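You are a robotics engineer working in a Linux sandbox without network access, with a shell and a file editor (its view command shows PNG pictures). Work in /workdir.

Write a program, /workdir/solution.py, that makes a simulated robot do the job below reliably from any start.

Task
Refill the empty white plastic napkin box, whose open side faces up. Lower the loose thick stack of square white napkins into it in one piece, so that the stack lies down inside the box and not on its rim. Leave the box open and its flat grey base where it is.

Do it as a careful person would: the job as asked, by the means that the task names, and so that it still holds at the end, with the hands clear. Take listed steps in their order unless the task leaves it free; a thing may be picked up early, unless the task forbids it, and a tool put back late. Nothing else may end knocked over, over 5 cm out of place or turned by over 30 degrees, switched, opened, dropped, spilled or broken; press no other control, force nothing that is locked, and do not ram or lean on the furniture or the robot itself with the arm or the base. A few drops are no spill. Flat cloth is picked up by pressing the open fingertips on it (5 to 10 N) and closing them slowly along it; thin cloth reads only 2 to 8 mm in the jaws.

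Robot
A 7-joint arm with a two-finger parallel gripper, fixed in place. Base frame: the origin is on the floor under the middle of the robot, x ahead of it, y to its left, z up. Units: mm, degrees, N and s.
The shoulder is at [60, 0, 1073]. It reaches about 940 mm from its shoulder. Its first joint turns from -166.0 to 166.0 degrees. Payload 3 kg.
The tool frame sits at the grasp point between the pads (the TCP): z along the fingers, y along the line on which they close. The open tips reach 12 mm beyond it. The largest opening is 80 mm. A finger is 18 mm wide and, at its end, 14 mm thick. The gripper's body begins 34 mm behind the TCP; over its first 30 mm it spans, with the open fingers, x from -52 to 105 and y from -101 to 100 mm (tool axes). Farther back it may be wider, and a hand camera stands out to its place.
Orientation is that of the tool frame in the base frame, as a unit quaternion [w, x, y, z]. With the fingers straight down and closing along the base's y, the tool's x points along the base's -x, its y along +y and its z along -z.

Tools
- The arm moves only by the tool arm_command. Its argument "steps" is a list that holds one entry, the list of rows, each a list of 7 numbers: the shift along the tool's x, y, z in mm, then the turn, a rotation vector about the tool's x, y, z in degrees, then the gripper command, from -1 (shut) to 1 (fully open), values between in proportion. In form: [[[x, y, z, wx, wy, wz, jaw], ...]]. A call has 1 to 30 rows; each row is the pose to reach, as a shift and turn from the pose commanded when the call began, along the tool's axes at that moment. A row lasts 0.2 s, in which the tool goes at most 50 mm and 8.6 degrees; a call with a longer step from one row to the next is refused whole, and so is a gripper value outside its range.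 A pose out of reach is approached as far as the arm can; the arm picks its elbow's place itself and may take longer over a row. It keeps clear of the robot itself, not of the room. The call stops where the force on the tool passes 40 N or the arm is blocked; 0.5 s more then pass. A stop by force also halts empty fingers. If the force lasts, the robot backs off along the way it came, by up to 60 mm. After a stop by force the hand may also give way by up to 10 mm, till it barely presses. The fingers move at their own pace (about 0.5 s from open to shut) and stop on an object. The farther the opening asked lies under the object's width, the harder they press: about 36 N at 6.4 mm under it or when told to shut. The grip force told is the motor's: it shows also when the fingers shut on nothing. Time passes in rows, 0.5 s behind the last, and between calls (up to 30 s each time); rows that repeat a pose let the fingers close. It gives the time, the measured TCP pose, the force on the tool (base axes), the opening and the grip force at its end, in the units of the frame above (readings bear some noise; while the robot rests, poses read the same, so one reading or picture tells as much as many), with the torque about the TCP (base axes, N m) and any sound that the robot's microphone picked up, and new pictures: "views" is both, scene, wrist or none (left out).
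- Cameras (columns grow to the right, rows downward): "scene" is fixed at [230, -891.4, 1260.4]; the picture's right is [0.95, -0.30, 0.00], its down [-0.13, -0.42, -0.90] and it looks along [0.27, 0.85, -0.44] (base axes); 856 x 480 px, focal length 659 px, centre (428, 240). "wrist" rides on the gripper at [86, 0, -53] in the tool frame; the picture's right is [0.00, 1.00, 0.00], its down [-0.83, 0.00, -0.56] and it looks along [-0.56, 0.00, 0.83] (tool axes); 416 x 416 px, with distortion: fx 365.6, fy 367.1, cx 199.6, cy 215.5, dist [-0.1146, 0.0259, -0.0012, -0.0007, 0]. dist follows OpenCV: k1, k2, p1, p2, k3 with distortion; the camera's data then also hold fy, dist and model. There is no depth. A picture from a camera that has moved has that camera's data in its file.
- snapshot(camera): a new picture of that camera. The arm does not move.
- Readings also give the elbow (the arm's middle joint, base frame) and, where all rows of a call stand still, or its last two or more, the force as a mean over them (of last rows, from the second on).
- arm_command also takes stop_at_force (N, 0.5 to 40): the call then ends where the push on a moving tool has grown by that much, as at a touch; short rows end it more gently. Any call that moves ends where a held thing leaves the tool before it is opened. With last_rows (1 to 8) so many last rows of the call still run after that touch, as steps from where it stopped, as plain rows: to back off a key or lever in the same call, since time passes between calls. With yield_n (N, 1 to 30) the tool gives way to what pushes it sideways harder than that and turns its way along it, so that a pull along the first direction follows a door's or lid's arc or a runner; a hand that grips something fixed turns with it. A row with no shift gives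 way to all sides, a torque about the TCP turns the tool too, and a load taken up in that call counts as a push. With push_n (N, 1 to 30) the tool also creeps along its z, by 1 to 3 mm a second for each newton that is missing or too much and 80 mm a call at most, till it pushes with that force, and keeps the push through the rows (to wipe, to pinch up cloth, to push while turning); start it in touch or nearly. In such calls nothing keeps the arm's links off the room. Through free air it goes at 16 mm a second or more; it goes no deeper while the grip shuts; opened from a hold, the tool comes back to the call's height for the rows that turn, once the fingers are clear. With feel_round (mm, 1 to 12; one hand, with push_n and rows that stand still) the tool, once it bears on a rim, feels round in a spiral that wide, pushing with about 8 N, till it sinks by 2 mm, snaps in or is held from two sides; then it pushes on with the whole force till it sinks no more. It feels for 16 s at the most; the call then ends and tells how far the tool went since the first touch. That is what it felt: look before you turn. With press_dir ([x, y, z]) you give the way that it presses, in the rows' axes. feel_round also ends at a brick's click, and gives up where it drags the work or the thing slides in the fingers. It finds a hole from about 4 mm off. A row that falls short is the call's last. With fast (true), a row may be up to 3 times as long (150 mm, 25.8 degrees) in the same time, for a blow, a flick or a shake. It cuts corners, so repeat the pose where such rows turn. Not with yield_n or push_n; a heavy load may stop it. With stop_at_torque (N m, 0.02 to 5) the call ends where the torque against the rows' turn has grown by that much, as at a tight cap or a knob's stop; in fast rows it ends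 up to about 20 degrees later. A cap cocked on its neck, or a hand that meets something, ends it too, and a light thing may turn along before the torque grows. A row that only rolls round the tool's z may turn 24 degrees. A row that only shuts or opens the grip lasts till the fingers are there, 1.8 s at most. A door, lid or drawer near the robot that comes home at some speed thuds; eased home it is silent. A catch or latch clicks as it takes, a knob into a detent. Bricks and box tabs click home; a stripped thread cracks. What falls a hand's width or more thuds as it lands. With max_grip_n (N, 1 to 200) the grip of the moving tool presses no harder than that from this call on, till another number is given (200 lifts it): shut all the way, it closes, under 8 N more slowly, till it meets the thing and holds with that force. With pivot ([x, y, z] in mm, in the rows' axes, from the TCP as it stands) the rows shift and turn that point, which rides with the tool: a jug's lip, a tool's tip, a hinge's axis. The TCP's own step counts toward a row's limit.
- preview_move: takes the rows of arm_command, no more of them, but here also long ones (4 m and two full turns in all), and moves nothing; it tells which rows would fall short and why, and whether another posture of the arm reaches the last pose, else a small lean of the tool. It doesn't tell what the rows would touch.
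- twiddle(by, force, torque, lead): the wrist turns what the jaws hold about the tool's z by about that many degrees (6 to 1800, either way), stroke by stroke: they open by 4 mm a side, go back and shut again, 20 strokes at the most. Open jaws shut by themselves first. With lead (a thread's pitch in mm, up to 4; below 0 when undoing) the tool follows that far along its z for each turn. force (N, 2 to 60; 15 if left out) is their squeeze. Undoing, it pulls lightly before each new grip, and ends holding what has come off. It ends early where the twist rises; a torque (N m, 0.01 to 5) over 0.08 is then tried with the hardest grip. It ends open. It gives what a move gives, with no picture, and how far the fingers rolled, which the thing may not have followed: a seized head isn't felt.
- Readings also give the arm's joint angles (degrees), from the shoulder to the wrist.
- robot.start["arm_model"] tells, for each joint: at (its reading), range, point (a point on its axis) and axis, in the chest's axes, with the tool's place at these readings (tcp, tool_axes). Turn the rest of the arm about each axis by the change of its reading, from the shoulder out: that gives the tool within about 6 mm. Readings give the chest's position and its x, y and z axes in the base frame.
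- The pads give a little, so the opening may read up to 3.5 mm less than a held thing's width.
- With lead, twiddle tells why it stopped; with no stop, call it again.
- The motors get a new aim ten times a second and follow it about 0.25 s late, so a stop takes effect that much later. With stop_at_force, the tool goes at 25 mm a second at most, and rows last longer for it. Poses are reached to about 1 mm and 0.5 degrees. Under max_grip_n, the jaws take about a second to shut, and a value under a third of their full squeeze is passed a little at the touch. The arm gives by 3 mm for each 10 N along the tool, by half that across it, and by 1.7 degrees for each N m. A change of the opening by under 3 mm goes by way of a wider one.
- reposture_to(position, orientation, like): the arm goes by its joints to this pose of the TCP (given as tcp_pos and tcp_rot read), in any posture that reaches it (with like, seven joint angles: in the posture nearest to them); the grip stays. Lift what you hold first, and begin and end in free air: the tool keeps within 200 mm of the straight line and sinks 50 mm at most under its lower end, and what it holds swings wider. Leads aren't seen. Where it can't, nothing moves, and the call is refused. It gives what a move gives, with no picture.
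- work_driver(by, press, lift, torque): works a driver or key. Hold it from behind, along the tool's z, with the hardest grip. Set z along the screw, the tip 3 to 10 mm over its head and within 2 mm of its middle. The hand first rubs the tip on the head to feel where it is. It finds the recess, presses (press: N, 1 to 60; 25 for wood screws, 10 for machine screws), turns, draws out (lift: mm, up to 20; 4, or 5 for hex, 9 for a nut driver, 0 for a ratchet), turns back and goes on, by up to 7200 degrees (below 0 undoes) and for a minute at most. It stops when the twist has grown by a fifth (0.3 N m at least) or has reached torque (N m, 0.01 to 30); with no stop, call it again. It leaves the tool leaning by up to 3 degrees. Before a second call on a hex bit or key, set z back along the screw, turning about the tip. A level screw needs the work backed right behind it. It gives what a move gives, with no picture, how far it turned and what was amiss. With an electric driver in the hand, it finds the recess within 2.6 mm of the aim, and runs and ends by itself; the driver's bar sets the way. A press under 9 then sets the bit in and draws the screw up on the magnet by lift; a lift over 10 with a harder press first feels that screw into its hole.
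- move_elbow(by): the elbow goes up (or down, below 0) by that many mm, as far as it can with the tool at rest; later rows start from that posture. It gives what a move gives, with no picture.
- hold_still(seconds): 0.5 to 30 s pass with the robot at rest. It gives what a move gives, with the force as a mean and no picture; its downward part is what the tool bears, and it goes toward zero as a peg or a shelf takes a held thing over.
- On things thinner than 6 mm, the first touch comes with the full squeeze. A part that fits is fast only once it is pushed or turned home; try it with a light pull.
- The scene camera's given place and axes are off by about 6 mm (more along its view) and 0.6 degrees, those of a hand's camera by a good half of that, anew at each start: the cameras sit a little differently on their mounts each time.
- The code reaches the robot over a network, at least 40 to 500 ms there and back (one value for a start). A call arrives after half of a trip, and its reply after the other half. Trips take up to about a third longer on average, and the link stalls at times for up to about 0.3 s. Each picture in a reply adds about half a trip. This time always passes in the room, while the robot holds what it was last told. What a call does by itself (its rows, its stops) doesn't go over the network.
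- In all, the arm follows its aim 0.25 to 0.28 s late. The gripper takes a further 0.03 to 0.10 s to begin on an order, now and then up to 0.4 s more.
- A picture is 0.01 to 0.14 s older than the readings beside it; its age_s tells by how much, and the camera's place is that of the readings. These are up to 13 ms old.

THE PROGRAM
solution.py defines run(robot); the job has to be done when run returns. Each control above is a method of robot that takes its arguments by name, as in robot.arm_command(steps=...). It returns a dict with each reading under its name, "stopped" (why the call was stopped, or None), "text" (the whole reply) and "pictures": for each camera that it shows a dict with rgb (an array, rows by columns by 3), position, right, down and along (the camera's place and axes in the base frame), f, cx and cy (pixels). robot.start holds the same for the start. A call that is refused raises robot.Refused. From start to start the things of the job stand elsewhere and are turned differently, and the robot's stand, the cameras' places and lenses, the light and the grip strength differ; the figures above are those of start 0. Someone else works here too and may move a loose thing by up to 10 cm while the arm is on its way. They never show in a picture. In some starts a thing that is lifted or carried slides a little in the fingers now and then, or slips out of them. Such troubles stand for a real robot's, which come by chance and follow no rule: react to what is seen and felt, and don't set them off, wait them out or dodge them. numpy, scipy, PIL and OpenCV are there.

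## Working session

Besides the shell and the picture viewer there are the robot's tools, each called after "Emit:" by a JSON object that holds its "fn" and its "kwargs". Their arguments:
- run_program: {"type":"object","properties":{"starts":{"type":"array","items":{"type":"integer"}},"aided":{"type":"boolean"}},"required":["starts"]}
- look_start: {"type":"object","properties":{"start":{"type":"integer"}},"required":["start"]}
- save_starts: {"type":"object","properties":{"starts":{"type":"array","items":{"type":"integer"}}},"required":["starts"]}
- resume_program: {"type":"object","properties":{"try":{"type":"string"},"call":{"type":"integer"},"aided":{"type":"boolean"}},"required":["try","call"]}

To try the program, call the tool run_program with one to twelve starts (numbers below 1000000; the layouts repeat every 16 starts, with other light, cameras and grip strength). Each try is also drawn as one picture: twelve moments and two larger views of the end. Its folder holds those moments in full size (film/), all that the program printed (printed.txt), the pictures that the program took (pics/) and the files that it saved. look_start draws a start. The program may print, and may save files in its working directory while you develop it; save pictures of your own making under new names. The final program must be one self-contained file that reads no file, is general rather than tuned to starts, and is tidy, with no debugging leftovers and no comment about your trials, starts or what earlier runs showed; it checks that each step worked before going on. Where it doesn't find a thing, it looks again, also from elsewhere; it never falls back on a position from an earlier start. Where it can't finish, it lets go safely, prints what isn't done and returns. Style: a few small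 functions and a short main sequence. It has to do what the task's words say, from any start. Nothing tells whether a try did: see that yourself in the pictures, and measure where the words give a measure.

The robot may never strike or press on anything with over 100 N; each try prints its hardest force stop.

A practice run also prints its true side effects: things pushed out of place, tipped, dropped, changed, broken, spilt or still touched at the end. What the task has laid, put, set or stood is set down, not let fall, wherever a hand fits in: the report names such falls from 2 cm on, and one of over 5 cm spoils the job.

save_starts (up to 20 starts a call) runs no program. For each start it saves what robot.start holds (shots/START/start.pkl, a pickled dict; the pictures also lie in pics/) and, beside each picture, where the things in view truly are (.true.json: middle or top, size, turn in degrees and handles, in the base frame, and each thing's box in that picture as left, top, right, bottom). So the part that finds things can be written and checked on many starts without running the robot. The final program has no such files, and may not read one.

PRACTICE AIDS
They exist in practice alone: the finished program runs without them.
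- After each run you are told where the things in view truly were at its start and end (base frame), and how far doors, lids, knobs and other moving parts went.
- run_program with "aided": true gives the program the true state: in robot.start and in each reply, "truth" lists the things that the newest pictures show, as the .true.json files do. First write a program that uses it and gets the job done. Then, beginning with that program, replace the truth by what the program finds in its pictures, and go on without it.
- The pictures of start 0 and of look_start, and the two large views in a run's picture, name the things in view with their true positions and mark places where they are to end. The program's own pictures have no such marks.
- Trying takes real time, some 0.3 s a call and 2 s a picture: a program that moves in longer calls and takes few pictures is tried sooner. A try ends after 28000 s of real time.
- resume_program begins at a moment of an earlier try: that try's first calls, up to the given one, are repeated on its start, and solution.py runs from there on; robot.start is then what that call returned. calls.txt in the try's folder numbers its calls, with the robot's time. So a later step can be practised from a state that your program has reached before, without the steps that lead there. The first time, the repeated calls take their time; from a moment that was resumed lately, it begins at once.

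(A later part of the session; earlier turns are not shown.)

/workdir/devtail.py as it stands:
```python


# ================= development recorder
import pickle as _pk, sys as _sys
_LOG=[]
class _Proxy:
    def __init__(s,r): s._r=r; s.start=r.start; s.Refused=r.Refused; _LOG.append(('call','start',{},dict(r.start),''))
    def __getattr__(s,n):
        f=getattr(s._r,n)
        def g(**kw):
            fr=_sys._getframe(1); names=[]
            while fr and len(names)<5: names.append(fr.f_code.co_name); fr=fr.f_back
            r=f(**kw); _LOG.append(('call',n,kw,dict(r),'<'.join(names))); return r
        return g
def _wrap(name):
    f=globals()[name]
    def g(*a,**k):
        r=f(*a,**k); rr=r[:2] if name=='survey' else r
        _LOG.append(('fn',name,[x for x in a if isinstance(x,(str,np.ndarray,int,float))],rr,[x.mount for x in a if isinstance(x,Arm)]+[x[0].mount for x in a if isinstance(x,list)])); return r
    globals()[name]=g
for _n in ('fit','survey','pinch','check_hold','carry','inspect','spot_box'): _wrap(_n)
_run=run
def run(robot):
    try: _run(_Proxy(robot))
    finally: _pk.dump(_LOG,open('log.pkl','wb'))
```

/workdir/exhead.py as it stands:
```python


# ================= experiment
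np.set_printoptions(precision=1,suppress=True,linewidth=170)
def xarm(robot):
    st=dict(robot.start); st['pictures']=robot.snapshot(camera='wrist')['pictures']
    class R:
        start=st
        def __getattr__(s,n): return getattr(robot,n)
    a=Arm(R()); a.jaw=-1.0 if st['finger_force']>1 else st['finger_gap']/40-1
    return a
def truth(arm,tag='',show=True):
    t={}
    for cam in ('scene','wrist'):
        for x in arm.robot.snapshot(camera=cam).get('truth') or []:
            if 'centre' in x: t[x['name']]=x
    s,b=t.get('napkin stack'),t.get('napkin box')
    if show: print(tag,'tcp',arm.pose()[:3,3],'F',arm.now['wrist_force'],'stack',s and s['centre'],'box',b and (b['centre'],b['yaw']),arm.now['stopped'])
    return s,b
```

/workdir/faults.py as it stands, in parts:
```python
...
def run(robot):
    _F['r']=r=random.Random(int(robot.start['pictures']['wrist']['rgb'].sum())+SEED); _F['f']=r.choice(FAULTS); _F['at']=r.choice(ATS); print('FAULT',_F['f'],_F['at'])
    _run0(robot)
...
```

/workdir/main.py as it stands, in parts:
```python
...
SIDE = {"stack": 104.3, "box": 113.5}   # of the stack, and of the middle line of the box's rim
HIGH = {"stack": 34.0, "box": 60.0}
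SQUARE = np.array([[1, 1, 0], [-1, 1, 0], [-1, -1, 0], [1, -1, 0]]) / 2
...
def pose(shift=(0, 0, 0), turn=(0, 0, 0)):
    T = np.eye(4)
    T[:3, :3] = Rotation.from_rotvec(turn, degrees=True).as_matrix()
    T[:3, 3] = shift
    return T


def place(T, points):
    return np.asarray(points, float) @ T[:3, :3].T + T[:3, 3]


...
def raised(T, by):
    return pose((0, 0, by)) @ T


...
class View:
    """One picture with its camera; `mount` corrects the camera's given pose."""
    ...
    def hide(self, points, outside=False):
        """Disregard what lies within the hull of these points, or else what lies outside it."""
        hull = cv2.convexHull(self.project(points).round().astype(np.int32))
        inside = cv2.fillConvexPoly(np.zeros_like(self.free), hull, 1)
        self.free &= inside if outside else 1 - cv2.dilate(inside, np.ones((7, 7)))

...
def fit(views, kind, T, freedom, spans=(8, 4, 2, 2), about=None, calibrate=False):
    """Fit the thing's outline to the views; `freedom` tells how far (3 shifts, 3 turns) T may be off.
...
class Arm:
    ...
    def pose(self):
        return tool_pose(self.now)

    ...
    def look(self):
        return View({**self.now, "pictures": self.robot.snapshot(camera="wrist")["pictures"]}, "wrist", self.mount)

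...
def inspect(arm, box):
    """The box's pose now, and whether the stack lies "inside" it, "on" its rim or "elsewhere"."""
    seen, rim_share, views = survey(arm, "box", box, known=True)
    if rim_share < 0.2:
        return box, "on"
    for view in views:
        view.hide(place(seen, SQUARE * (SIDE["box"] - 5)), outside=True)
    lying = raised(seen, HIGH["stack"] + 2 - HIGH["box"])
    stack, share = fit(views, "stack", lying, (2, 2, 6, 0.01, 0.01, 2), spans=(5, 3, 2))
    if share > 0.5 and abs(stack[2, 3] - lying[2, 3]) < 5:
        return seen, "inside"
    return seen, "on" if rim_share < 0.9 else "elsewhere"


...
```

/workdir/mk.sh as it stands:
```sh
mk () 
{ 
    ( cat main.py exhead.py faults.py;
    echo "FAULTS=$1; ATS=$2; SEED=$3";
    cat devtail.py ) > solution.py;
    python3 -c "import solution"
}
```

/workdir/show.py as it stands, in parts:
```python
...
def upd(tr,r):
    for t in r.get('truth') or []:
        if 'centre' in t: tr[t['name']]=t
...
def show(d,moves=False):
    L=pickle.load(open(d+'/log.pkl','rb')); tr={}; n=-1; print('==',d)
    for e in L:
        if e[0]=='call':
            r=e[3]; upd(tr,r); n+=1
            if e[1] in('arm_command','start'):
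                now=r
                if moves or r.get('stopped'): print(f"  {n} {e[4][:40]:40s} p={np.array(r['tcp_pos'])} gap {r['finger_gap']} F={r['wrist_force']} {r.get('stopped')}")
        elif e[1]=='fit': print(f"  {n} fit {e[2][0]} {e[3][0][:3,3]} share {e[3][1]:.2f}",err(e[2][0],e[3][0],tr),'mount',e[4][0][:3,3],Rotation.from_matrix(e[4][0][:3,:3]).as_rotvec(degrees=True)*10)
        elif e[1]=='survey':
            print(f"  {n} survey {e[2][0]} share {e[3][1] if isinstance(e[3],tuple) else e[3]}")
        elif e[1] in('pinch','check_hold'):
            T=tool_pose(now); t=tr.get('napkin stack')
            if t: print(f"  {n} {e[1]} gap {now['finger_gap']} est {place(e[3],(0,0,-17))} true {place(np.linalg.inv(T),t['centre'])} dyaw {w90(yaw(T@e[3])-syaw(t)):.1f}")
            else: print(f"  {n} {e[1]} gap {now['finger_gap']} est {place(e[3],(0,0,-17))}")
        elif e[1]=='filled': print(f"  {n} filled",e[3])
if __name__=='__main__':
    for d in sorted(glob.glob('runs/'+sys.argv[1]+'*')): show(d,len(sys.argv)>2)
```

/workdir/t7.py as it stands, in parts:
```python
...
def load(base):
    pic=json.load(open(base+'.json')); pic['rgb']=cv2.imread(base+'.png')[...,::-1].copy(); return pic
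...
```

Emit:
{"fn": "run_program", "kwargs": {"starts": [0,1,2,3,4,5,6,8,9,10,14,15], "aided": true}}

```text
start 0: the program ran to its end; ended at 88 s after 73 calls; force stops 0; side effects: none; picture: runs/021_start0/film.png
truly, at the start (base frame, mm): napkin stack middle [520.0, -100.0, 767.0]; napkin box top [499.0, -327.0, 753.0], turned -65.0 degrees; napkin box middle [499.0, -327.0, 780.0], turned -65.0 degrees
truly, at the end (base frame, mm): napkin stack middle [500.0, -328.0, 769.0]; napkin box top [501.0, -328.0, 753.0], turned -65.0 degrees; napkin box middle [501.0, -328.0, 780.0], turned -65.0 degrees
FAULT slide 2
   after fault gap 24.6 tcp [ 474.4 -184.   870.4] F [-0.3, -0.5, 0.1] stack [525.0, -213.0, 838.0] box ([499.0, -327.0, 780.0], -65.0) None
   inspect: inside tcp [ 501.7 -343.8  983.8] F [0.2, 0.0, -0.2] stack [500.0, -328.0, 769.0] box ([501.0, -328.0, 780.0], -65.0) None
The stack lies in the box.

start 1: the program ran to its end; ended at 156 s after 130 calls; force stops 0; side effects: none; picture: runs/021_start1/film.png
truly, at the start (base frame, mm): napkin stack middle [438.0, 368.0, 767.0]
truly, at the end (base frame, mm): napkin stack middle [581.0, 166.0, 769.0]; napkin box top [583.0, 168.0, 753.0], turned -98.0 degrees; napkin box middle [583.0, 168.0, 780.0], turned -98.0 degrees
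FAULT slide 1
   after fault gap 24.8 tcp [375.7 360.  808.9] F [-0.6, -0.2, 0.0] stack [436.0, 367.0, 783.0] box ([580.0, 167.0, 780.0], -98.0) None
Starting over: the stack has slipped in the fingers.
   put back tcp [377.1 360.5 783.1] F [0.9, -0.1, -0.4] stack [444.0, 367.0, 768.0] box ([580.0, 167.0, 780.0], -98.0) None
   inspect: elsewhere tcp [590.8 157.6 981.9] F [-0.3, 0.8, 0.9] stack [447.0, 367.0, 767.0] box ([580.0, 167.0, 780.0], -98.0) None
   inspect: inside tcp [593.5 158.3 982.8] F [-0.1, 0.3, 0.4] stack [581.0, 166.0, 769.0] box ([583.0, 168.0, 780.0], -98.0) None
The stack lies in the box.

start 2: the program ran to its end; ended at 189 s after 129 calls; force stops 0; side effects: none; picture: runs/021_start2/film.png
truly, at the start (base frame, mm): napkin stack middle [438.0, 368.0, 767.0]
truly, at the end (base frame, mm): napkin stack middle [730.0, 363.0, 769.0]; napkin box top [732.0, 362.0, 753.0], turned -144.0 degrees; napkin box middle [732.0, 362.0, 780.0], turned -144.0 degrees; napkin box base middle [666.0, 596.0, 757.0], turned -43.0 degrees
FAULT slide 2
   after fault gap 0.0 tcp [553.5 345.1 869.9] F [0.2, 0.3, 0.6] stack [568.0, 391.0, 767.0] box ([730.0, 362.0, 780.0], -144.0) None
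Starting over: the stack has slipped in the fingers.
   inspect: elsewhere tcp [685.6 310.6 937.5] F [-0.4, 0.2, -0.1] stack [568.0, 391.0, 767.0] box ([730.0, 362.0, 780.0], -144.0) None
   inspect: inside tcp [684.5 309.2 937.1] F [0.6, 0.8, 0.4] stack [730.0, 363.0, 769.0] box ([732.0, 362.0, 780.0], -144.0) None
The stack lies in the box.

start 3: the program ran to its end; ended at 166 s after 136 calls; force stops 0; side effects: none; picture: runs/021_start3/film.png
truly, at the start (base frame, mm): napkin stack middle [368.0, 368.0, 767.0]; napkin wrapper middle [247.0, 655.0, 769.0]
truly, at the end (base frame, mm): napkin stack middle [579.0, 262.0, 769.0]; napkin box top [582.0, 263.0, 753.0], turned 54.0 degrees; napkin box middle [582.0, 263.0, 780.0], turned 54.0 degrees; napkin box base middle [596.0, 596.0, 757.0], turned -43.0 degrees
FAULT slide 3
   after fault gap 23.5 tcp [520.9 253.6 869.9] F [0.2, 0.5, -0.6] stack [572.0, 262.0, 826.0] box ([581.0, 262.0, 780.0], 55.0) None
Starting over: the stack has slipped in the fingers.
   put back tcp [307.7 362.7 781.6] F [-0.3, 0.1, -0.5] stack [379.0, 370.0, 767.0] box ([581.0, 262.0, 780.0], 55.0) None
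   inspect: elsewhere tcp [591.7 255.1 981.3] F [-0.3, -0.5, 0.1] stack [381.0, 371.0, 767.0] box ([581.0, 262.0, 780.0], 55.0) None
   inspect: inside tcp [591.8 253.8 982.3] F [0.6, 0.4, -0.2] stack [579.0, 262.0, 769.0] box ([582.0, 263.0, 780.0], 54.0) None
The stack lies in the box.

start 4: the program ran to its end; ended at 167 s after 141 calls; force stops 0; side effects: none; picture: runs/021_start4/film.png
truly, at the start (base frame, mm): napkin stack middle [332.0, -474.0, 767.0]
truly, at the end (base frame, mm): napkin stack middle [392.0, -779.0, 769.0]; napkin box top [393.0, -781.0, 753.0], turned 146.0 degrees; napkin box middle [393.0, -781.0, 780.0], turned 146.0 degrees; napkin box base middle [561.0, -702.0, 757.0], turned -133.0 degrees
FAULT slide 1
   after fault gap 24.9 tcp [ 325.1 -413.6  809.3] F [0.0, -0.7, 0.3] stack [332.0, -474.0, 783.0] box ([393.0, -781.0, 780.0], 146.0) None
Starting over: the stack has slipped in the fingers.
   put back tcp [ 326.  -414.3  781.9] F [-0.8, 0.4, 0.3] stack [334.0, -481.0, 768.0] box ([393.0, -781.0, 780.0], 146.0) None
   inspect: elsewhere tcp [ 346.1 -729.8  937. ] F [-0.5, 0.6, 0.4] stack [335.0, -484.0, 767.0] box ([393.0, -781.0, 780.0], 146.0) None
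   inspect: inside tcp [ 345.7 -733.1  937.2] F [0.7, -0.6, 0.3] stack [392.0, -779.0, 769.0] box ([393.0, -781.0, 780.0], 146.0) None
The stack lies in the box.

start 5: the program ran to its end; ended at 109 s after 65 calls; force stops 0; side effects: none; picture: runs/021_start5/film.png
truly, at the start (base frame, mm): napkin stack middle [403.0, 332.0, 767.0]; napkin wrapper middle [283.0, 619.0, 769.0]
truly, at the end (base frame, mm): napkin stack middle [806.0, 146.0, 769.0]; napkin box top [802.0, 146.0, 753.0], turned 157.0 degrees; napkin box middle [802.0, 146.0, 780.0], turned 157.0 degrees; standing paper napkin middle [1018.0, -29.0, 840.0]; full napkin box middle [1018.0, -28.0, 785.0], turned -37.0 degrees; full napkin box base middle [1018.0, -28.0, 757.0], turned -37.0 degrees; salt shaker middle [1146.0, 156.0, 794.0], turned -45.0 degrees
FAULT slide 4
   after fault gap 0.0 tcp [746.9 122.9 869.7] F [0.5, 0.1, -0.1] stack [806.0, 146.0, 769.0] box ([802.0, 146.0, 780.0], 157.0) None
Starting over: the stack has slipped in the fingers.
   inspect: inside tcp [747.8 111.7 936.5] F [0.2, -0.1, -0.6] stack [806.0, 146.0, 769.0] box ([802.0, 146.0, 780.0], 157.0) None
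The stack lies in the box.

start 6: the program ran to its end; ended at 277 s after 226 calls; force stops 0; side effects: none; picture: runs/021_start6/film.png
truly, at the start (base frame, mm): napkin stack middle [438.0, 368.0, 767.0]; napkin box top [643.0, 289.0, 753.0], turned 138.0 degrees; napkin box middle [643.0, 289.0, 780.0], turned 138.0 degrees
truly, at the end (base frame, mm): napkin stack middle [642.0, 287.0, 769.0]; napkin box top [645.0, 288.0, 753.0], turned 138.0 degrees; napkin box middle [645.0, 288.0, 780.0], turned 138.0 degrees; napkin box base middle [666.0, 596.0, 757.0], turned -43.0 degrees
FAULT slide 2
   after fault gap 23.4 tcp [462.6 341.8 869.6] F [-0.5, -0.3, -0.4] stack [505.0, 346.0, 816.0] box ([643.0, 289.0, 780.0], 138.0) None
Starting over: the stack has slipped in the fingers.
   put back tcp [378.3 360.4 783.3] F [0.0, 0.0, 1.7] stack [446.0, 368.0, 768.0] box ([643.0, 289.0, 780.0], 138.0) None
   inspect: elsewhere tcp [654.6 281.2 981.8] F [0.2, -0.2, -0.2] stack [448.0, 369.0, 767.0] box ([643.0, 289.0, 780.0], 138.0) None
   inspect: elsewhere tcp [656.9 278.6 980.4] F [-0.1, -0.5, 0.5] stack [642.0, 287.0, 769.0] box ([645.0, 288.0, 780.0], 138.0) None
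   lookout stack []
   lookout stack [(0.54, array([649., 572.]))]
   lookout stack [(0.61, array([646., 577.]))]
   lookout stack [(0.83, array([651., 285.])), (0.57, array([644., 580.]))]
   lookout stack [(0.75, array([649., 281.]))]
Starting over: the stack is not in sight.
   inspect: inside tcp [657.7 280.4 980. ] F [-0.2, 0.0, -0.2] stack [642.0, 287.0, 769.0] box ([645.0, 288.0, 780.0], 138.0) None
The stack lies in the box.

start 8: the program ran to its end; ended at 240 s after 199 calls; force stops 0; side effects: none; picture: runs/021_start8/film.png
truly, at the start (base frame, mm): napkin stack middle [438.0, 368.0, 767.0]; napkin box top [561.0, 218.0, 753.0], turned 34.0 degrees; napkin box middle [561.0, 218.0, 780.0], turned 34.0 degrees
truly, at the end (base frame, mm): napkin stack middle [557.0, 219.0, 769.0]; napkin box top [560.0, 219.0, 753.0], turned 34.0 degrees; napkin box middle [560.0, 219.0, 780.0], turned 34.0 degrees
FAULT slide 3
   after fault gap 23.8 tcp [500.8 231.2 871.7] F [-0.1, 0.1, -0.6] stack [551.0, 221.0, 826.0] box ([560.0, 218.0, 780.0], 34.0) None
Starting over: the stack has slipped in the fingers.
   put back tcp [378.4 361.3 781.8] F [0.5, 0.1, 0.5] stack [447.0, 367.0, 767.0] box ([560.0, 218.0, 780.0], 34.0) None
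   inspect: elsewhere tcp [570.2 209.7 981.4] F [-0.2, 0.6, -0.2] stack [448.0, 367.0, 767.0] box ([560.0, 218.0, 780.0], 34.0) None
Starting over: the stack has slipped in the fingers.
   put back tcp [386.8 361.2 782.9] F [0.0, -0.8, 0.3] stack [454.0, 366.0, 768.0] box ([559.0, 219.0, 780.0], 34.0) None
   inspect: elsewhere tcp [570.6 210.9 980.2] F [-0.5, -0.3, 0.1] stack [457.0, 366.0, 767.0] box ([559.0, 219.0, 780.0], 34.0) None
   inspect: inside tcp [572.5 211.  982.8] F [0.9, -0.6, 0.1] stack [557.0, 219.0, 769.0] box ([560.0, 219.0, 780.0], 34.0) None
The stack lies in the box.

start 9: the program ran to its end; ended at 85 s after 67 calls; force stops 0; side effects: none; picture: runs/021_start9/film.png
truly, at the start (base frame, mm): napkin stack middle [438.0, 438.0, 767.0]
truly, at the end (base frame, mm): napkin stack middle [705.0, 496.0, 769.0]; napkin box top [704.0, 498.0, 753.0], turned -142.0 degrees; napkin box middle [704.0, 498.0, 780.0], turned -142.0 degrees; napkin box base middle [666.0, 666.0, 757.0], turned -43.0 degrees
FAULT slide 3
   after fault gap 0.2 tcp [695.4 435.3 868.8] F [-0.2, 0.2, -0.9] stack [705.0, 496.0, 769.0] box ([704.0, 498.0, 780.0], -142.0) None
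Starting over: the stack has slipped in the fingers.
   inspect: inside tcp [669.  442.4 937.8] F [-0.2, -0.1, 0.5] stack [705.0, 496.0, 769.0] box ([704.0, 498.0, 780.0], -142.0) None
The stack lies in the box.

start 10: the program ran to its end; ended at 176 s after 134 calls; force stops 0; side effects: none; picture: runs/021_start10/film.png
truly, at the start (base frame, mm): napkin stack middle [570.0, -100.0, 767.0]; napkin box top [503.0, -389.0, 753.0], turned 83.0 degrees; napkin box middle [503.0, -389.0, 780.0], turned 83.0 degrees
truly, at the end (base frame, mm): napkin stack middle [501.0, -390.0, 769.0]; napkin box top [504.0, -392.0, 753.0], turned 83.0 degrees; napkin box middle [504.0, -392.0, 780.0], turned 83.0 degrees
FAULT slide 2
   after fault gap 23.0 tcp [522.9 -97.2 868.6] F [0.1, -0.2, 0.8] stack [556.0, -125.0, 816.0] box ([503.0, -389.0, 780.0], 83.0) None
Starting over: the stack has slipped in the fingers.
   put back tcp [520.6 -64.7 780.5] F [0.2, -0.6, 0.9] stack [574.0, -106.0, 768.0] box ([503.0, -389.0, 780.0], 83.0) None
   inspect: elsewhere tcp [ 500.7 -405.6  983. ] F [-0.1, 1.2, -0.4] stack [576.0, -107.0, 767.0] box ([503.0, -389.0, 780.0], 83.0) None
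   inspect: inside tcp [ 501.6 -407.   982.4] F [0.3, -0.2, 0.6] stack [501.0, -390.0, 769.0] box ([504.0, -392.0, 780.0], 83.0) None
The stack lies in the box.

start 14: the program ran to its end; ended at 90 s after 63 calls; force stops 0; side effects: none; picture: runs/021_start14/film.png
truly, at the start (base frame, mm): napkin stack middle [368.0, 368.0, 767.0]; napkin box top [511.0, 114.0, 753.0], turned 48.0 degrees; napkin box middle [511.0, 114.0, 780.0], turned 48.0 degrees
truly, at the end (base frame, mm): napkin stack middle [513.0, 112.0, 769.0]; napkin box top [512.0, 114.0, 753.0], turned 48.0 degrees; napkin box middle [512.0, 114.0, 780.0], turned 48.0 degrees
FAULT slide 3
   after fault gap 0.0 tcp [448.9 110.3 870.4] F [0.2, 0.1, 0.3] stack [513.0, 112.0, 769.0] box ([512.0, 114.0, 780.0], 48.0) None
Starting over: the stack has slipped in the fingers.
   inspect: inside tcp [523.5 101.9 982.6] F [-0.2, -1.5, -1.0] stack [513.0, 112.0, 769.0] box ([512.0, 114.0, 780.0], 48.0) None
The stack lies in the box.

start 15: the program ran to its end; ended at 267 s after 195 calls; force stops 0; side effects: none; picture: runs/021_start15/film.png
truly, at the start (base frame, mm): napkin stack middle [520.0, -100.0, 767.0]; napkin box top [356.0, -251.0, 753.0], turned -84.0 degrees; napkin box middle [356.0, -251.0, 780.0], turned -84.0 degrees
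truly, at the end (base frame, mm): napkin stack middle [354.0, -252.0, 769.0]; napkin box top [357.0, -252.0, 753.0], turned -84.0 degrees; napkin box middle [357.0, -252.0, 780.0], turned -84.0 degrees
FAULT slide 2
   after fault gap 24.2 tcp [ 405.  -148.5  871.3] F [-0.1, 0.2, -0.3] stack [447.0, -182.0, 829.0] box ([356.0, -251.0, 780.0], -84.0) None
Starting over: the stack has slipped in the fingers.
   put back tcp [472.2 -62.4 782.5] F [1.1, -0.3, 0.7] stack [525.0, -106.0, 767.0] box ([355.0, -251.0, 780.0], -84.0) None
   inspect: elsewhere tcp [ 354.3 -264.8  982.2] F [0.5, 0.8, -0.3] stack [526.0, -107.0, 767.0] box ([355.0, -251.0, 780.0], -84.0) None
   inspect: elsewhere tcp [ 354.6 -268.3  981.1] F [0.5, 0.1, 0.8] stack [354.0, -252.0, 769.0] box ([357.0, -252.0, 780.0], -84.0) None
   lookout stack [(0.76, array([ 362., -250.]))]
   lookout stack []
   lookout stack []
   lookout stack []
   lookout stack []
Starting over: the stack is not in sight.
   inspect: inside tcp [ 354.3 -268.4  982. ] F [-0.2, 0.3, 0.7] stack [354.0, -252.0, 769.0] box ([357.0, -252.0, 780.0], -84.0) None
The stack lies in the box.
```

```bash
cd /workdir && for s in 6 15; do python3 show.py 021_start$s | grep -A2 -B2 "survey box" | cut -c1-170 | tail -18; done; python3 show.py 021_start8 | grep -A1 -B1 "check_hold\|pinch gap" | cut -c1-170
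```

```text
  68 fit stack [643.1 288.8 749.8] share 0.59 err [195.1 -80.2 -34.2] dyaw -3.9 tilt 0.0 mount [-3.3 -0.2  7.6] [-3.5  0.9  3.2]
  82 fit stack [448.2 368.  784.2] share 1.00 err [ 0.2 -1.   0.2] dyaw 0.0 tilt 0.1 mount [-3.8  0.5  7.6] [-2.2  2.3  2.4]
  82 survey stack share 1.0
  94 fit box [643.4 288.8 809.1] share 1.00 err [ 0.4 -0.2 -0.9] dyaw -0.0 tilt 0.0 mount [-3.9  0.3  7.8] [-2.5  2.   3. ]
  94 survey box share 1.0
  97 fit stack [448.  368.1 783.8] share 0.99 err [ 0.  -0.9 -0.2] dyaw 0.0 tilt 0.1 mount [-3.9  0.3  7.8] [-2.5  2.   3. ]
  99 fit stack [448.3 368.1 783.8] share 1.00 err [ 0.3 -1.  -0.2] dyaw 0.0 tilt 0.1 mount [-3.9  0.3  7.8] [-2.5  2.   3. ]
--
  134 fit box [645.1 288.5 809.2] share 1.00 err [ 0.1  0.5 -0.8] dyaw 0.1 tilt 0.0 mount [-3.9  0.3  7.8] [-2.5  2.   3. ]
  134 fit box [645.1 288.5 809.2] share 1.00 err [ 0.1  0.5 -0.8] dyaw 0.1 tilt 0.0 mount [-3.9  0.3  7.8] [-2.5  2.   3. ]
  134 survey box share 1.0
  134 fit stack [644.5 288.3 784.2] share 0.50 err [ 2.5  1.3 -1.8] dyaw 0.0 tilt 0.0 mount [-3.9  0.3  7.8] [-2.5  2.   3. ]
  139 survey stack share 0
--
  224 fit box [645.  288.3 809.4] share 1.00 err [ 0.   0.3 -0.6] dyaw 0.1 tilt 0.0 mount [-3.9  0.3  7.8] [-2.5  2.   3. ]
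  224 fit box [645.1 288.3 809.4] share 1.00 err [ 0.1  0.3 -0.6] dyaw 0.1 tilt 0.0 mount [-3.9  0.3  7.8] [-2.5  2.   3. ]
  224 survey box share 1.0
  224 fit stack [644.5 288.1 784.4] share 0.59 err [ 2.5  1.1 -1.6] dyaw 0.1 tilt 0.0 mount [-3.9  0.3  7.8] [-2.5  2.   3. ]
  65 fit stack [ 356.5 -250.9  755.4] share 0.72 err [-169.5 -143.9  -28.6] dyaw 0.7 tilt 0.0 mount [-0.1 -1.2 -3.6] [ 1.3 -1.   3.5]
  79 fit stack [ 525.8 -106.7  784.6] share 0.99 err [-0.3  0.3  0.6] dyaw -0.3 tilt 0.2 mount [ 0.6 -1.3 -3.4] [ 1.  -2.4  4.6]
  79 survey stack share 0.9871794871794872
  91 fit box [ 355.6 -250.6  809.7] share 1.00 err [ 0.6  0.4 -0.3] dyaw 0.2 tilt 0.0 mount [ 0.1 -1.3 -3.1] [ 1.4 -1.3  3.8]
  91 survey box share 1.0
  94 fit stack [ 525.9 -106.8  784.2] share 0.99 err [-0.2  0.2  0.2] dyaw -0.2 tilt 0.3 mount [ 0.1 -1.3 -3.1] [ 1.4 -1.3  3.8]
  96 fit stack [ 526.1 -106.9  784.2] share 1.00 err [0.  0.1 0.2] dyaw -0.1 tilt 0.3 mount [ 0.1 -1.3 -3.1] [ 1.4 -1.3  3.8]
--
  131 fit box [ 356.9 -251.9  809.9] share 1.00 err [-0.1  0.1 -0.1] dyaw 0.3 tilt 0.0 mount [ 0.1 -1.3 -3.1] [ 1.4 -1.3  3.8]
  131 fit box [ 356.9 -251.9  809.9] share 1.00 err [-0.1  0.1 -0.1] dyaw 0.3 tilt 0.0 mount [ 0.1 -1.3 -3.1] [ 1.4 -1.3  3.8]
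  131 survey box share 1.0
  131 fit stack [ 357.2 -251.6  785.5] share 0.47 err [ 3.2  0.4 -0.5] dyaw -0.0 tilt 0.0 mount [ 0.1 -1.3 -3.1] [ 1.4 -1.3  3.8]
  136 survey stack share 0
--
  193 fit box [ 357.  -251.8  809.9] share 1.00 err [ 0.   0.2 -0.1] dyaw 0.3 tilt 0.0 mount [ 0.1 -1.3 -3.1] [ 1.4 -1.3  3.8]
  193 fit box [ 357.  -251.8  809.9] share 1.00 err [ 0.   0.2 -0.1] dyaw 0.3 tilt 0.0 mount [ 0.1 -1.3 -3.1] [ 1.4 -1.3  3.8]
  193 survey box share 1.0
  193 fit stack [ 354.1 -251.8  785.9] share 0.75 err [ 0.1  0.2 -0.1] dyaw -0.0 tilt 0.0 mount [ 0.1 -1.3 -3.1] [ 1.4 -1.3  3.8]
  33 fit stack [437.8 367.1 784.7] share 1.00 err [-0.3 -1.   0.7] dyaw -0.7 tilt 0.2 mount [ 2.1 -0.3  0.7] [ 2.6 -1.3  4. ]
  37 pinch gap 25.8 est [-61.    0.   15.9] true [-62.9   0.9  13.2] dyaw -0.5
  39 fit stack [441.2 367.8 807.9] share 0.96 err [ 0.4 -0.4 -0. ] dyaw -0.7 tilt 6.0 mount [ 2.1 -0.3  0.7] [ 2.6 -1.3  4. ]
  39 check_hold gap 25.8 est [-62.2  -0.3  18.5] true [-61.8   0.1  18.5] dyaw -0.7
  43 fit stack [480.8 326.5 871.1] share 0.88 err [-0.4 -1.2  3.2] dyaw -1.4 tilt 4.1 mount [ 2.1 -0.3  0.7] [ 2.6 -1.3  4. ]
  43 check_hold gap 25.8 est [-61.   -1.1  15.2] true [-61.4   0.2  18.3] dyaw -1.4
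  49 fit stack [558.1 218.8 846.5] share 0.45 err [-0.7 -1.   5.5] dyaw -0.8 tilt 27.7 mount [ 2.1 -0.3  0.7] [ 2.6 -1.3  4. ]
--
  99 fit stack [447.6 366.8 784.5] share 1.00 err [-0.4 -0.2  0.5] dyaw 0.0 tilt 0.3 mount [ 1.3 -0.6  1.6] [ 2.5  0.3 -2. ]
  103 pinch gap 24.7 est [-61.    0.   15.9] true [-63.8   0.5  12.8] dyaw -1.3
  105 fit stack [449.3 366.7 814.2] share 0.83 err [-1.1 -1.3  3.2] dyaw -1.2 tilt 1.4 mount [ 1.3 -0.6  1.6] [ 2.5  0.3 -2. ]
  105 check_hold gap 24.7 est [-61.6  -0.2  12. ] true [-62.9   1.1  15.2] dyaw -1.2
  109 fit stack [477.8 338.6 872.6] share 0.95 err [-1.6 -1.5  2.6] dyaw -1.2 tilt 1.2 mount [ 1.3 -0.6  1.6] [ 2.5  0.3 -2. ]
  109 check_hold gap 24.6 est [-62.1   0.1  12.2] true [-63.7   1.6  14.8] dyaw -1.2
  111 fit stack [562.8 219.9 858. ] share 0.35 err [ 3.9  1.2 16.7] dyaw -2.4 tilt 17.2 mount [ 1.3 -0.6  1.6] [ 2.5  0.3 -2. ]
--
  161 fit stack [456.7 366.3 785.2] share 1.00 err [-0.3  0.2  1.2] dyaw 0.2 tilt 0.2 mount [ 1.6 -0.2  1. ] [ 2.7 -0.1 -1.5]
  165 pinch gap 24.5 est [-61.    0.   15.9] true [-63.6  -0.   12.7] dyaw -0.5
  167 fit stack [460.2 367.1 812.3] share 1.00 err [ 0.4 -0.1  0.3] dyaw -0.1 tilt 2.9 mount [ 1.6 -0.2  1. ] [ 2.7 -0.1 -1.5]
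  167 check_hold gap 24.5 est [-63.5   0.6  14.9] true [-63.2   0.8  15.2] dyaw -0.1
  171 fit stack [484.  335.  875.3] share 0.96 err [-1.2 -0.9  3.3] dyaw -0.7 tilt 0.5 mount [ 1.6 -0.2  1. ] [ 2.7 -0.1 -1.5]
  171 check_hold gap 24.5 est [-61.9  -0.3  11.5] true [-63.1   0.6  14.8] dyaw -0.7
  173 fit stack [557.6 219.8 875.7] share 0.79 err [-0.6 -1.   2.7] dyaw -0.8 tilt 1.0 mount [ 1.6 -0.2  1. ] [ 2.7 -0.1 -1.5]
  173 check_hold gap 24.2 est [-62.4  -0.3  12.6] true [-62.7   0.8  15.3] dyaw -0.8
  174 fit box [558.2 219.4 809.9] share 0.83 err [-0.8  0.4 -0.1] dyaw 0.2 tilt 0.0 mount [ 1.6 -0.2  1. ] [ 2.7 -0.1 -1.5]
  177 fit stack [558.1 219.1 874.9] share 0.83 err [-1.2 -0.9  2.9] dyaw -1.3 tilt 1.2 mount [ 1.6 -0.2  1. ] [ 2.7 -0.1 -1.5]
  177 check_hold gap 24.2 est [-62.5  -0.4  12.5] true [-63.6   0.8  15.5] dyaw -1.3
  197 fit box [560.  219.3 810. ] share 1.00 err [ 0.   0.3 -0. ] dyaw 0.2 tilt 0.0 mount [ 1.6 -0.2  1. ] [ 2.7 -0.1 -1.5]
```

```bash
cd /workdir && cat > t15.py <<'E'
from show import *
from multiprocessing import Pool
def insp(d):
    L=pickle.load(open(d+'/log.pkl','rb')); rs=[]; D=[]; tr={}
    for e in L:
        if e[0]=='call':
            upd(tr,e[3])
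            if e[1] in('arm_command','start'): now=e[3]
            if e[1]=='snapshot' and 'survey' in e[4]: rs.append({**now,'pictures':e[3]['pictures']})
        elif e[1]=='fit': mount=e[4][0]
        elif e[1]=='survey':
            T=e[3][0] if isinstance(e[3],tuple) else e[3]
            if e[2][0]=='box' and T is not None and len(rs)>1:
                s,b=tr.get('napkin stack'),tr.get('napkin box')
                inside=None if not(s and b) else bool(np.linalg.norm(np.subtract(s['centre'],b['centre']))<15)
                D.append(dict(rs=rs,T=T,mount=mount,inside=inside))
            rs=[]
    if D and D[0]['inside'] is None:
        for x in D: x['inside']=x is D[-1]
    return D
def job(d):
    out=[]
    for x in insp(d):
        views=[View(r,'wrist',x['mount']) for r in x['rs']]; seen=x['T']
        for view in views: view.hide(place(seen, SQUARE * (SIDE["box"] - 5)), outside=True)
        lying = raised(seen, HIGH["stack"] + 2 - HIGH["box"])
        a=fit(views, "stack", lying, (2, 2, 6, 0.01, 0.01, 2), spans=(5, 3, 2))
        b=max((fit(views, "stack", lying@pose(sh), (2, 2, 4, 0.01, 0.01, 2), spans=(3, 2, 2)) for sh in SQUARE*5),key=lambda f:f[1])
        out.append((x['inside'],d[5:],a[1],a[0][2,3]-lying[2,3],b[1],b[0][2,3]-lying[2,3]))
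    return out
if __name__=='__main__':
    ds=[d for d in sorted(glob.glob('runs/01[5679]_start*')+glob.glob('runs/02[01]_start*'))]
    with Pool(2) as p: R=sum(p.map(job,ds),[])
    pickle.dump(R,open('/tmp/R.pkl','wb'))
    for ins in (True,False):
        A=np.array([r[2:] for r in R if r[0]==ins]); print(ins,len(A))
        np.set_printoptions(precision=2)
        if ins: print(' old share',np.sort(A[:,0])[:8],'dz',abs(A[:,1]).max(),' new share',np.sort(A[:,2])[:8],'dz',abs(A[:,3]).max())
        else:
            for k in (0,2): print('  with |dz|<8:',np.sort(A[abs(A[:,k+1])<8,k])[-8:])
E
OMP_NUM_THREADS=1 python3 t15.py
```

```text
True 73
 old share [0.47 0.5  0.52 0.59 0.65 0.69 0.71 0.72] dz 3.9352468447095816  new share [0.69 0.69 0.69 0.69 0.69 0.7  0.72 0.72] dz 4.137108479921608
False 106
  with |dz|<8: []
  with |dz|<8: [0.01 0.01 0.03 0.06 0.06 0.25 0.3  0.33]
```

```bash
cd /workdir && python3 - <<'E'
s=open('main.py').read()
def rep(a,b):
    global s
    assert s.count(a)==1,(s.count(a),a); s=s.replace(a,b)
rep('''    stack, share = fit(views, "stack", lying, (2, 2, 6, 0.01, 0.01, 2), spans=(5, 3, 2))
    if share > 0.5 and abs(stack[2, 3] - lying[2, 3]) < 5:
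        return seen, "inside"
''','''    for play in SQUARE * 5:
        stack, share = fit(views, "stack", lying @ pose(play), (2, 2, 4, 0.01, 0.01, 2), spans=(3, 2, 2))
        if share > 0.55 and abs(stack[2, 3] - lying[2, 3]) < 6:
            return seen, "inside"
''')
open('main.py','w').write(s)
E
source mk.sh; mk "['entry']" "[1]" 3
```

```text
(no output)
```

Emit:
{"fn": "run_program", "kwargs": {"starts": [2,4,5,9,13,15,18,20,21,25,0,3], "aided": true}}

```text
start 2: the program ran to its end; ended at 107 s after 72 calls; force stops 0; side effects: none; picture: runs/022_start2/film.png
truly, at the start (base frame, mm): napkin stack middle [438.0, 368.0, 767.0]
truly, at the end (base frame, mm): napkin stack middle [729.0, 358.0, 769.0]; napkin box top [730.0, 362.0, 753.0], turned -143.0 degrees; napkin box middle [730.0, 362.0, 780.0], turned -143.0 degrees; napkin box base middle [666.0, 596.0, 757.0], turned -43.0 degrees
FAULT entry 1
   offset -8 -6 0
   inspect: inside tcp [685.4 311.7 937.4] F [-0.3, 0.6, 0.0] stack [729.0, 358.0, 769.0] box ([730.0, 362.0, 780.0], -143.0) None
The stack lies in the box.

start 4: the program ran to its end; ended at 154 s after 127 calls; force stops 0; side effects: none; picture: runs/022_start4/film.png
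truly, at the start (base frame, mm): napkin stack middle [332.0, -474.0, 767.0]
truly, at the end (base frame, mm): napkin stack middle [393.0, -788.0, 769.0]; napkin box top [392.0, -784.0, 753.0], turned 150.0 degrees; napkin box middle [392.0, -784.0, 780.0], turned 150.0 degrees; napkin box base middle [561.0, -702.0, 757.0], turned -133.0 degrees
FAULT entry 1
   offset -9 -5 0
   inspect: on tcp [ 345.  -734.5  938.9] F [-0.6, -0.6, -0.3] stack [390.0, -789.0, 795.0] box ([390.0, -784.0, 780.0], 149.0) None
   inspect: inside tcp [ 343.9 -737.2  937.4] F [-0.3, 0.9, 0.0] stack [393.0, -788.0, 769.0] box ([392.0, -784.0, 780.0], 150.0) None
The stack lies in the box.

start 5: the program ran to its end; ended at 236 s after 133 calls; force stops 0; side effects: none; picture: runs/022_start5/film.png
truly, at the start (base frame, mm): napkin stack middle [403.0, 332.0, 767.0]; napkin wrapper middle [283.0, 619.0, 769.0]
truly, at the end (base frame, mm): napkin stack middle [814.0, 131.0, 769.0]; napkin box top [811.0, 132.0, 753.0], turned 158.0 degrees; napkin box middle [811.0, 132.0, 780.0], turned 158.0 degrees; standing paper napkin middle [1018.0, -29.0, 840.0]; full napkin box middle [1018.0, -28.0, 785.0], turned -37.0 degrees; full napkin box base middle [1018.0, -28.0, 757.0], turned -37.0 degrees; salt shaker middle [1146.0, 156.0, 794.0], turned -45.0 degrees
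FAULT entry 1
   offset 7 7 0
   inspect: on tcp [745.1 111.2 938.9] F [0.0, 0.2, 0.5] stack [823.0, 154.0, 826.0] box ([808.0, 149.0, 780.0], 156.0) None
   inspect: inside tcp [750.3  96.6 936.9] F [0.8, 0.5, 0.4] stack [814.0, 131.0, 769.0] box ([811.0, 132.0, 780.0], 158.0) None
The stack lies in the box.

start 9: the program ran to its end; ended at 96 s after 76 calls; force stops 0; side effects: none; picture: runs/022_start9/film.png
truly, at the start (base frame, mm): napkin stack middle [438.0, 438.0, 767.0]
truly, at the end (base frame, mm): napkin stack middle [708.0, 497.0, 769.0]; napkin box top [704.0, 498.0, 753.0], turned -142.0 degrees; napkin box middle [704.0, 498.0, 780.0], turned -142.0 degrees; napkin box base middle [666.0, 666.0, 757.0], turned -43.0 degrees
FAULT entry 1
   offset 7 -6 0
   inspect: inside tcp [666.8 440.5 936.1] F [-0.7, -0.6, -0.8] stack [708.0, 497.0, 769.0] box ([704.0, 498.0, 780.0], -142.0) None
The stack lies in the box.

start 13: the program ran to its end; ended at 84 s after 71 calls; force stops 0; side effects: none; picture: runs/022_start13/film.png
truly, at the start (base frame, mm): napkin stack middle [438.0, 438.0, 767.0]; napkin box top [717.0, 359.0, 753.0], turned -59.0 degrees
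truly, at the end (base frame, mm): napkin stack middle [716.0, 357.0, 769.0]; napkin box top [715.0, 360.0, 753.0], turned -60.0 degrees; napkin box middle [715.0, 360.0, 780.0], turned -60.0 degrees; napkin box base middle [666.0, 666.0, 757.0], turned -43.0 degrees
FAULT entry 1
   offset -9 2 0
   inspect: inside tcp [671.8 307.6 938.2] F [0.6, 0.0, 0.4] stack [716.0, 357.0, 769.0] box ([715.0, 360.0, 780.0], -60.0) None
The stack lies in the box.

start 15: the program ran to its end; ended at 173 s after 115 calls; force stops 0; side effects: none; picture: runs/022_start15/film.png
truly, at the start (base frame, mm): napkin stack middle [520.0, -100.0, 767.0]; napkin box top [356.0, -251.0, 753.0], turned -84.0 degrees; napkin box middle [356.0, -251.0, 780.0], turned -84.0 degrees
truly, at the end (base frame, mm): napkin stack middle [370.0, -255.0, 769.0]; napkin box top [366.0, -254.0, 753.0], turned -89.0 degrees; napkin box middle [366.0, -254.0, 780.0], turned -89.0 degrees
FAULT entry 1
   offset 9 2 0
   inspect: on tcp [ 365.3 -268.6  981.9] F [-1.1, -0.1, 0.4] stack [371.0, -255.0, 795.0] box ([366.0, -254.0, 780.0], -89.0) None
   inspect: inside tcp [ 365.2 -269.4  981.6] F [-1.1, -0.3, 0.8] stack [370.0, -255.0, 769.0] box ([366.0, -254.0, 780.0], -89.0) None
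The stack lies in the box.

start 18: the program ran to its end; ended at 167 s after 129 calls; force stops 0; side effects: none; picture: runs/022_start18/film.png
truly, at the start (base frame, mm): napkin stack middle [438.0, 368.0, 767.0]; napkin box top [730.0, 362.0, 753.0], turned -144.0 degrees
truly, at the end (base frame, mm): napkin stack middle [739.0, 362.0, 769.0]; napkin box top [735.0, 363.0, 753.0], turned -143.0 degrees; napkin box middle [735.0, 363.0, 780.0], turned -143.0 degrees; napkin box base middle [666.0, 596.0, 757.0], turned -43.0 degrees
FAULT entry 1
   offset 3 -11 0
   inspect: on tcp [688.3 312.4 937.5] F [-0.1, 0.2, 0.3] stack [745.0, 348.0, 798.0] box ([734.0, 362.0, 780.0], -144.0) None
   inspect: inside tcp [692.  310.5 938.4] F [-0.3, -0.6, 0.7] stack [739.0, 362.0, 769.0] box ([735.0, 363.0, 780.0], -143.0) None
The stack lies in the box.

start 20: the program ran to its end; ended at 104 s after 96 calls; force stops 0; side effects: none; picture: runs/022_start20/film.png
truly, at the start (base frame, mm): napkin stack middle [332.0, -474.0, 767.0]
truly, at the end (base frame, mm): napkin stack middle [388.0, -782.0, 769.0]; napkin box top [392.0, -782.0, 753.0], turned 146.0 degrees; napkin box middle [392.0, -782.0, 780.0], turned 146.0 degrees; napkin box base middle [560.0, -702.0, 757.0], turned -133.0 degrees
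FAULT entry 1
   lookout stack []
   lookout stack [(0.63, array([ 328., -481.])), (0.58, array([ 529., -685.]))]
   lookout stack [(0.72, array([ 322., -480.])), (0.55, array([ 529., -675.]))]
   offset -11 -1 0
   inspect: inside tcp [ 346.7 -733.7  936.5] F [0.1, -0.8, -0.5] stack [388.0, -782.0, 769.0] box ([392.0, -782.0, 780.0], 146.0) None
The stack lies in the box.

start 21: the program ran to its end; ended at 82 s after 72 calls; force stops 0; side effects: none; picture: runs/022_start21/film.png
truly, at the start (base frame, mm): napkin stack middle [403.0, 332.0, 767.0]
truly, at the end (base frame, mm): napkin stack middle [800.0, 151.0, 769.0]; napkin box top [803.0, 147.0, 753.0], turned 157.0 degrees; napkin box middle [803.0, 147.0, 780.0], turned 157.0 degrees; standing paper napkin middle [1018.0, -29.0, 840.0]; full napkin box middle [1018.0, -28.0, 785.0], turned -37.0 degrees; full napkin box base middle [1018.0, -28.0, 757.0], turned -37.0 degrees; salt shaker middle [1145.0, 156.0, 794.0], turned -45.0 degrees
FAULT entry 1
   offset -8 5 0
   inspect: inside tcp [744.5 108.9 936.5] F [-0.1, 0.4, 0.0] stack [800.0, 151.0, 769.0] box ([803.0, 147.0, 780.0], 157.0) None
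The stack lies in the box.

start 25: the program ran to its end; ended at 175 s after 123 calls; force stops 0; side effects: none; picture: runs/022_start25/film.png
truly, at the start (base frame, mm): napkin stack middle [438.0, 438.0, 767.0]
truly, at the end (base frame, mm): napkin stack middle [705.0, 505.0, 769.0]; napkin box top [705.0, 500.0, 753.0], turned -145.0 degrees; napkin box middle [705.0, 500.0, 780.0], turned -145.0 degrees; napkin box base middle [666.0, 666.0, 757.0], turned -43.0 degrees
FAULT entry 1
   offset 2 9 0
   inspect: on tcp [669.6 444.4 938.4] F [0.9, -0.4, 0.5] stack [700.0, 505.0, 796.0] box ([705.0, 500.0, 780.0], -144.0) None
   inspect: inside tcp [668.8 444.4 937. ] F [-0.2, 0.0, 0.4] stack [705.0, 505.0, 769.0] box ([705.0, 500.0, 780.0], -145.0) None
The stack lies in the box.

start 0: the program ran to its end; ended at 166 s after 117 calls; force stops 0; side effects: none; picture: runs/022_start0/film.png
truly, at the start (base frame, mm): napkin stack middle [520.0, -100.0, 767.0]; napkin box top [499.0, -327.0, 753.0], turned -65.0 degrees; napkin box middle [499.0, -327.0, 780.0], turned -65.0 degrees
truly, at the end (base frame, mm): napkin stack middle [514.0, -328.0, 769.0]; napkin box top [511.0, -329.0, 753.0], turned -64.0 degrees; napkin box middle [511.0, -329.0, 780.0], turned -64.0 degrees
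FAULT entry 1
   offset 10 0 0
   inspect: on tcp [ 498.1 -341.5  980.6] F [0.7, -0.8, 0.2] stack [516.0, -328.0, 795.0] box ([511.0, -329.0, 780.0], -64.0) None
   inspect: inside tcp [ 510.4 -345.   982.2] F [0.5, 0.7, -0.4] stack [514.0, -328.0, 769.0] box ([511.0, -329.0, 780.0], -64.0) None
The stack lies in the box.

start 3: the program ran to its end; ended at 162 s after 117 calls; force stops 0; side effects: none; picture: runs/022_start3/film.png
truly, at the start (base frame, mm): napkin stack middle [368.0, 368.0, 767.0]; napkin wrapper middle [247.0, 655.0, 769.0]
truly, at the end (base frame, mm): napkin stack middle [577.0, 260.0, 769.0]; napkin box top [581.0, 262.0, 753.0], turned 56.0 degrees; napkin box middle [581.0, 262.0, 780.0], turned 56.0 degrees; napkin box base middle [596.0, 596.0, 757.0], turned -43.0 degrees
FAULT entry 1
   offset -11 4 0
   inspect: on tcp [596.3 256.3 982. ] F [0.1, 0.6, 0.3] stack [576.0, 266.0, 796.0] box ([582.0, 263.0, 780.0], 54.0) None
   inspect: inside tcp [593.2 254.9 982. ] F [-0.2, -0.5, 0.0] stack [577.0, 260.0, 769.0] box ([581.0, 262.0, 780.0], 56.0) None
The stack lies in the box.
```

```bash
cd /workdir && python3 show.py 022_start20 | cut -c1-170 | head -30; ls runs/022_start20/pics | head -30; python3 - <<'E'
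import cv2,glob,numpy as np
fs=sorted(glob.glob('/workdir/runs/022_start20/pics/*wrist.png'))[1:17]
ims=[cv2.resize(cv2.imread(f),(330,330)) for f in fs]
for f,i in zip(fs,ims): cv2.putText(i,f[-13:-10],(5,20),0,.7,(0,255,255),2)
cv2.imwrite('/tmp/m.png',np.vstack([np.hstack(ims[i:i+4]) for i in range(0,16,4)]))
E
```

```text
== runs/022_start20
  13 fit stack [ 331.8 -473.6  796.5] share 0.68 err [-0.2  0.3 12.5] dyaw -0.0 tilt 0.2 mount [  5.5   5.6 -11.6] [-2.3  1.6  2.7]
  13 survey stack share 0.6794871794871795
  30 fit stack [ 331.7 -473.9  784.5] share 0.97 err [-0.4  0.2  0.5] dyaw -0.2 tilt 0.4 mount [5.9 4.2 0.3] [-1.6  0.8  3.7]
  30 survey stack share 0.9743589743589743
  44 fit box [ 392.8 -779.6  811.1] share 1.00 err [-0.2  1.4  1.1] dyaw -0.2 tilt 0.0 mount [ 6.6  2.7 -0.8] [-6.2  0.2  2.7]
  44 survey box share 1.0
  47 fit stack [ 332.2 -473.5  785. ] share 1.00 err [0.1 0.5 1. ] dyaw -0.2 tilt 0.4 mount [ 6.6  2.7 -0.8] [-6.2  0.2  2.7]
  49 fit stack [ 332.4 -473.7  785. ] share 1.00 err [0.2 0.3 1. ] dyaw -0.1 tilt 0.4 mount [ 6.6  2.7 -0.8] [-6.2  0.2  2.7]
  53 pinch gap 26.0 est [-61.   -0.   15.9] true [-61.9   0.3  13.8] dyaw 0.0
  55 fit stack [ 333.2 -476.4  809.2] share 0.83 err [1.1 0.5 0.3] dyaw -0.6 tilt 6.2 mount [ 6.6  2.7 -0.8] [-6.2  0.2  2.7]
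  55 check_hold gap 25.7 est [-61.5   0.7  17.8] true [-61.9  -0.5  18.1] dyaw -0.6
  61 fit stack [ 349.2 -527.9  872.3] share 0.83 err [-0.5  0.3  2.4] dyaw -1.4 tilt 4.1 mount [ 6.6  2.7 -0.8] [-6.2  0.2  2.7]
  61 check_hold gap 25.7 est [-61.8  -0.4  15.6] true [-62.1   0.1  18. ] dyaw -1.4
  63 fit stack [ 378.7 -651.4  872.1] share 0.77 err [-0.2 -0.2  3.2] dyaw -1.5 tilt 4.2 mount [ 6.6  2.7 -0.8] [-6.2  0.2  2.7]
  63 check_hold gap 25.7 est [-61.6  -0.4  15.5] true [-61.5  -0.1  18.7] dyaw -1.5
  65 fit stack [ 390.9 -780.8  872.2] share 0.76 err [0.  0.4 3.2] dyaw -1.5 tilt 4.1 mount [ 6.6  2.7 -0.8] [-6.2  0.2  2.7]
  65 check_hold gap 25.7 est [-61.5   0.   15. ] true [-62.   -0.1  18.2] dyaw -1.5
  66 fit box [ 393.4 -779.6  811.1] share 1.00 err [0.4 1.4 1.1] dyaw -0.3 tilt 0.0 mount [ 6.6  2.7 -0.8] [-6.2  0.2  2.7]
  71 fit stack [ 393.2 -780.5  874.3] share 0.67 err [0.4 0.4 4.3] dyaw -1.3 tilt 3.4 mount [ 6.6  2.7 -0.8] [-6.2  0.2  2.7]
  71 check_hold gap 25.7 est [-61.3   0.1  14.7] true [-61.6  -0.5  19. ] dyaw -1.3
  76 go<lower<lower<transfer<run              p=[ 371.9 -720.8  838.7] gap 25.7 F=[0.5, 0.2, 1.0] stopped in row 9: the force on the tool changed by as much as was asked;
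  77 go<lower<lower<transfer<run              p=[ 371.9 -720.8  838. ] gap 25.7 F=[0.4, 1.2, 2.4] stopped in row 4: the force on the tool changed by as much as was asked;
  94 fit box [ 391.9 -781.3  810.8] share 1.00 err [-0.1  0.7  0.8] dyaw 0.3 tilt 0.0 mount [ 6.6  2.7 -0.8] [-6.2  0.2  2.7]
  94 fit box [ 391.9 -781.4  810.8] share 1.00 err [-0.1  0.6  0.8] dyaw 0.3 tilt 0.0 mount [ 6.6  2.7 -0.8] [-6.2  0.2  2.7]
  94 survey box share 1.0
  94 fit stack [ 390.6 -783.4  784.4] share 0.63 err [ 2.6 -1.4 -1.6] dyaw -0.3 tilt 0.0 mount [ 6.6  2.7 -0.8] [-6.2  0.2  2.7]
000_scene.json
000_scene.png
000_wrist.json
000_wrist.png
002_scene.json
002_scene.png
004_wrist.json
004_wrist.png
008_wrist.json
008_wrist.png
011_wrist.json
011_wrist.png
015_wrist.json
015_wrist.png
017_wrist.json
017_wrist.png
020_wrist.json
020_wrist.png
022_wrist.json
022_wrist.png
025_wrist.json
025_wrist.png
028_wrist.json
028_wrist.png
032_wrist.json
032_wrist.png
035_wrist.json
035_wrist.png
038_scene.json
038_scene.png
```

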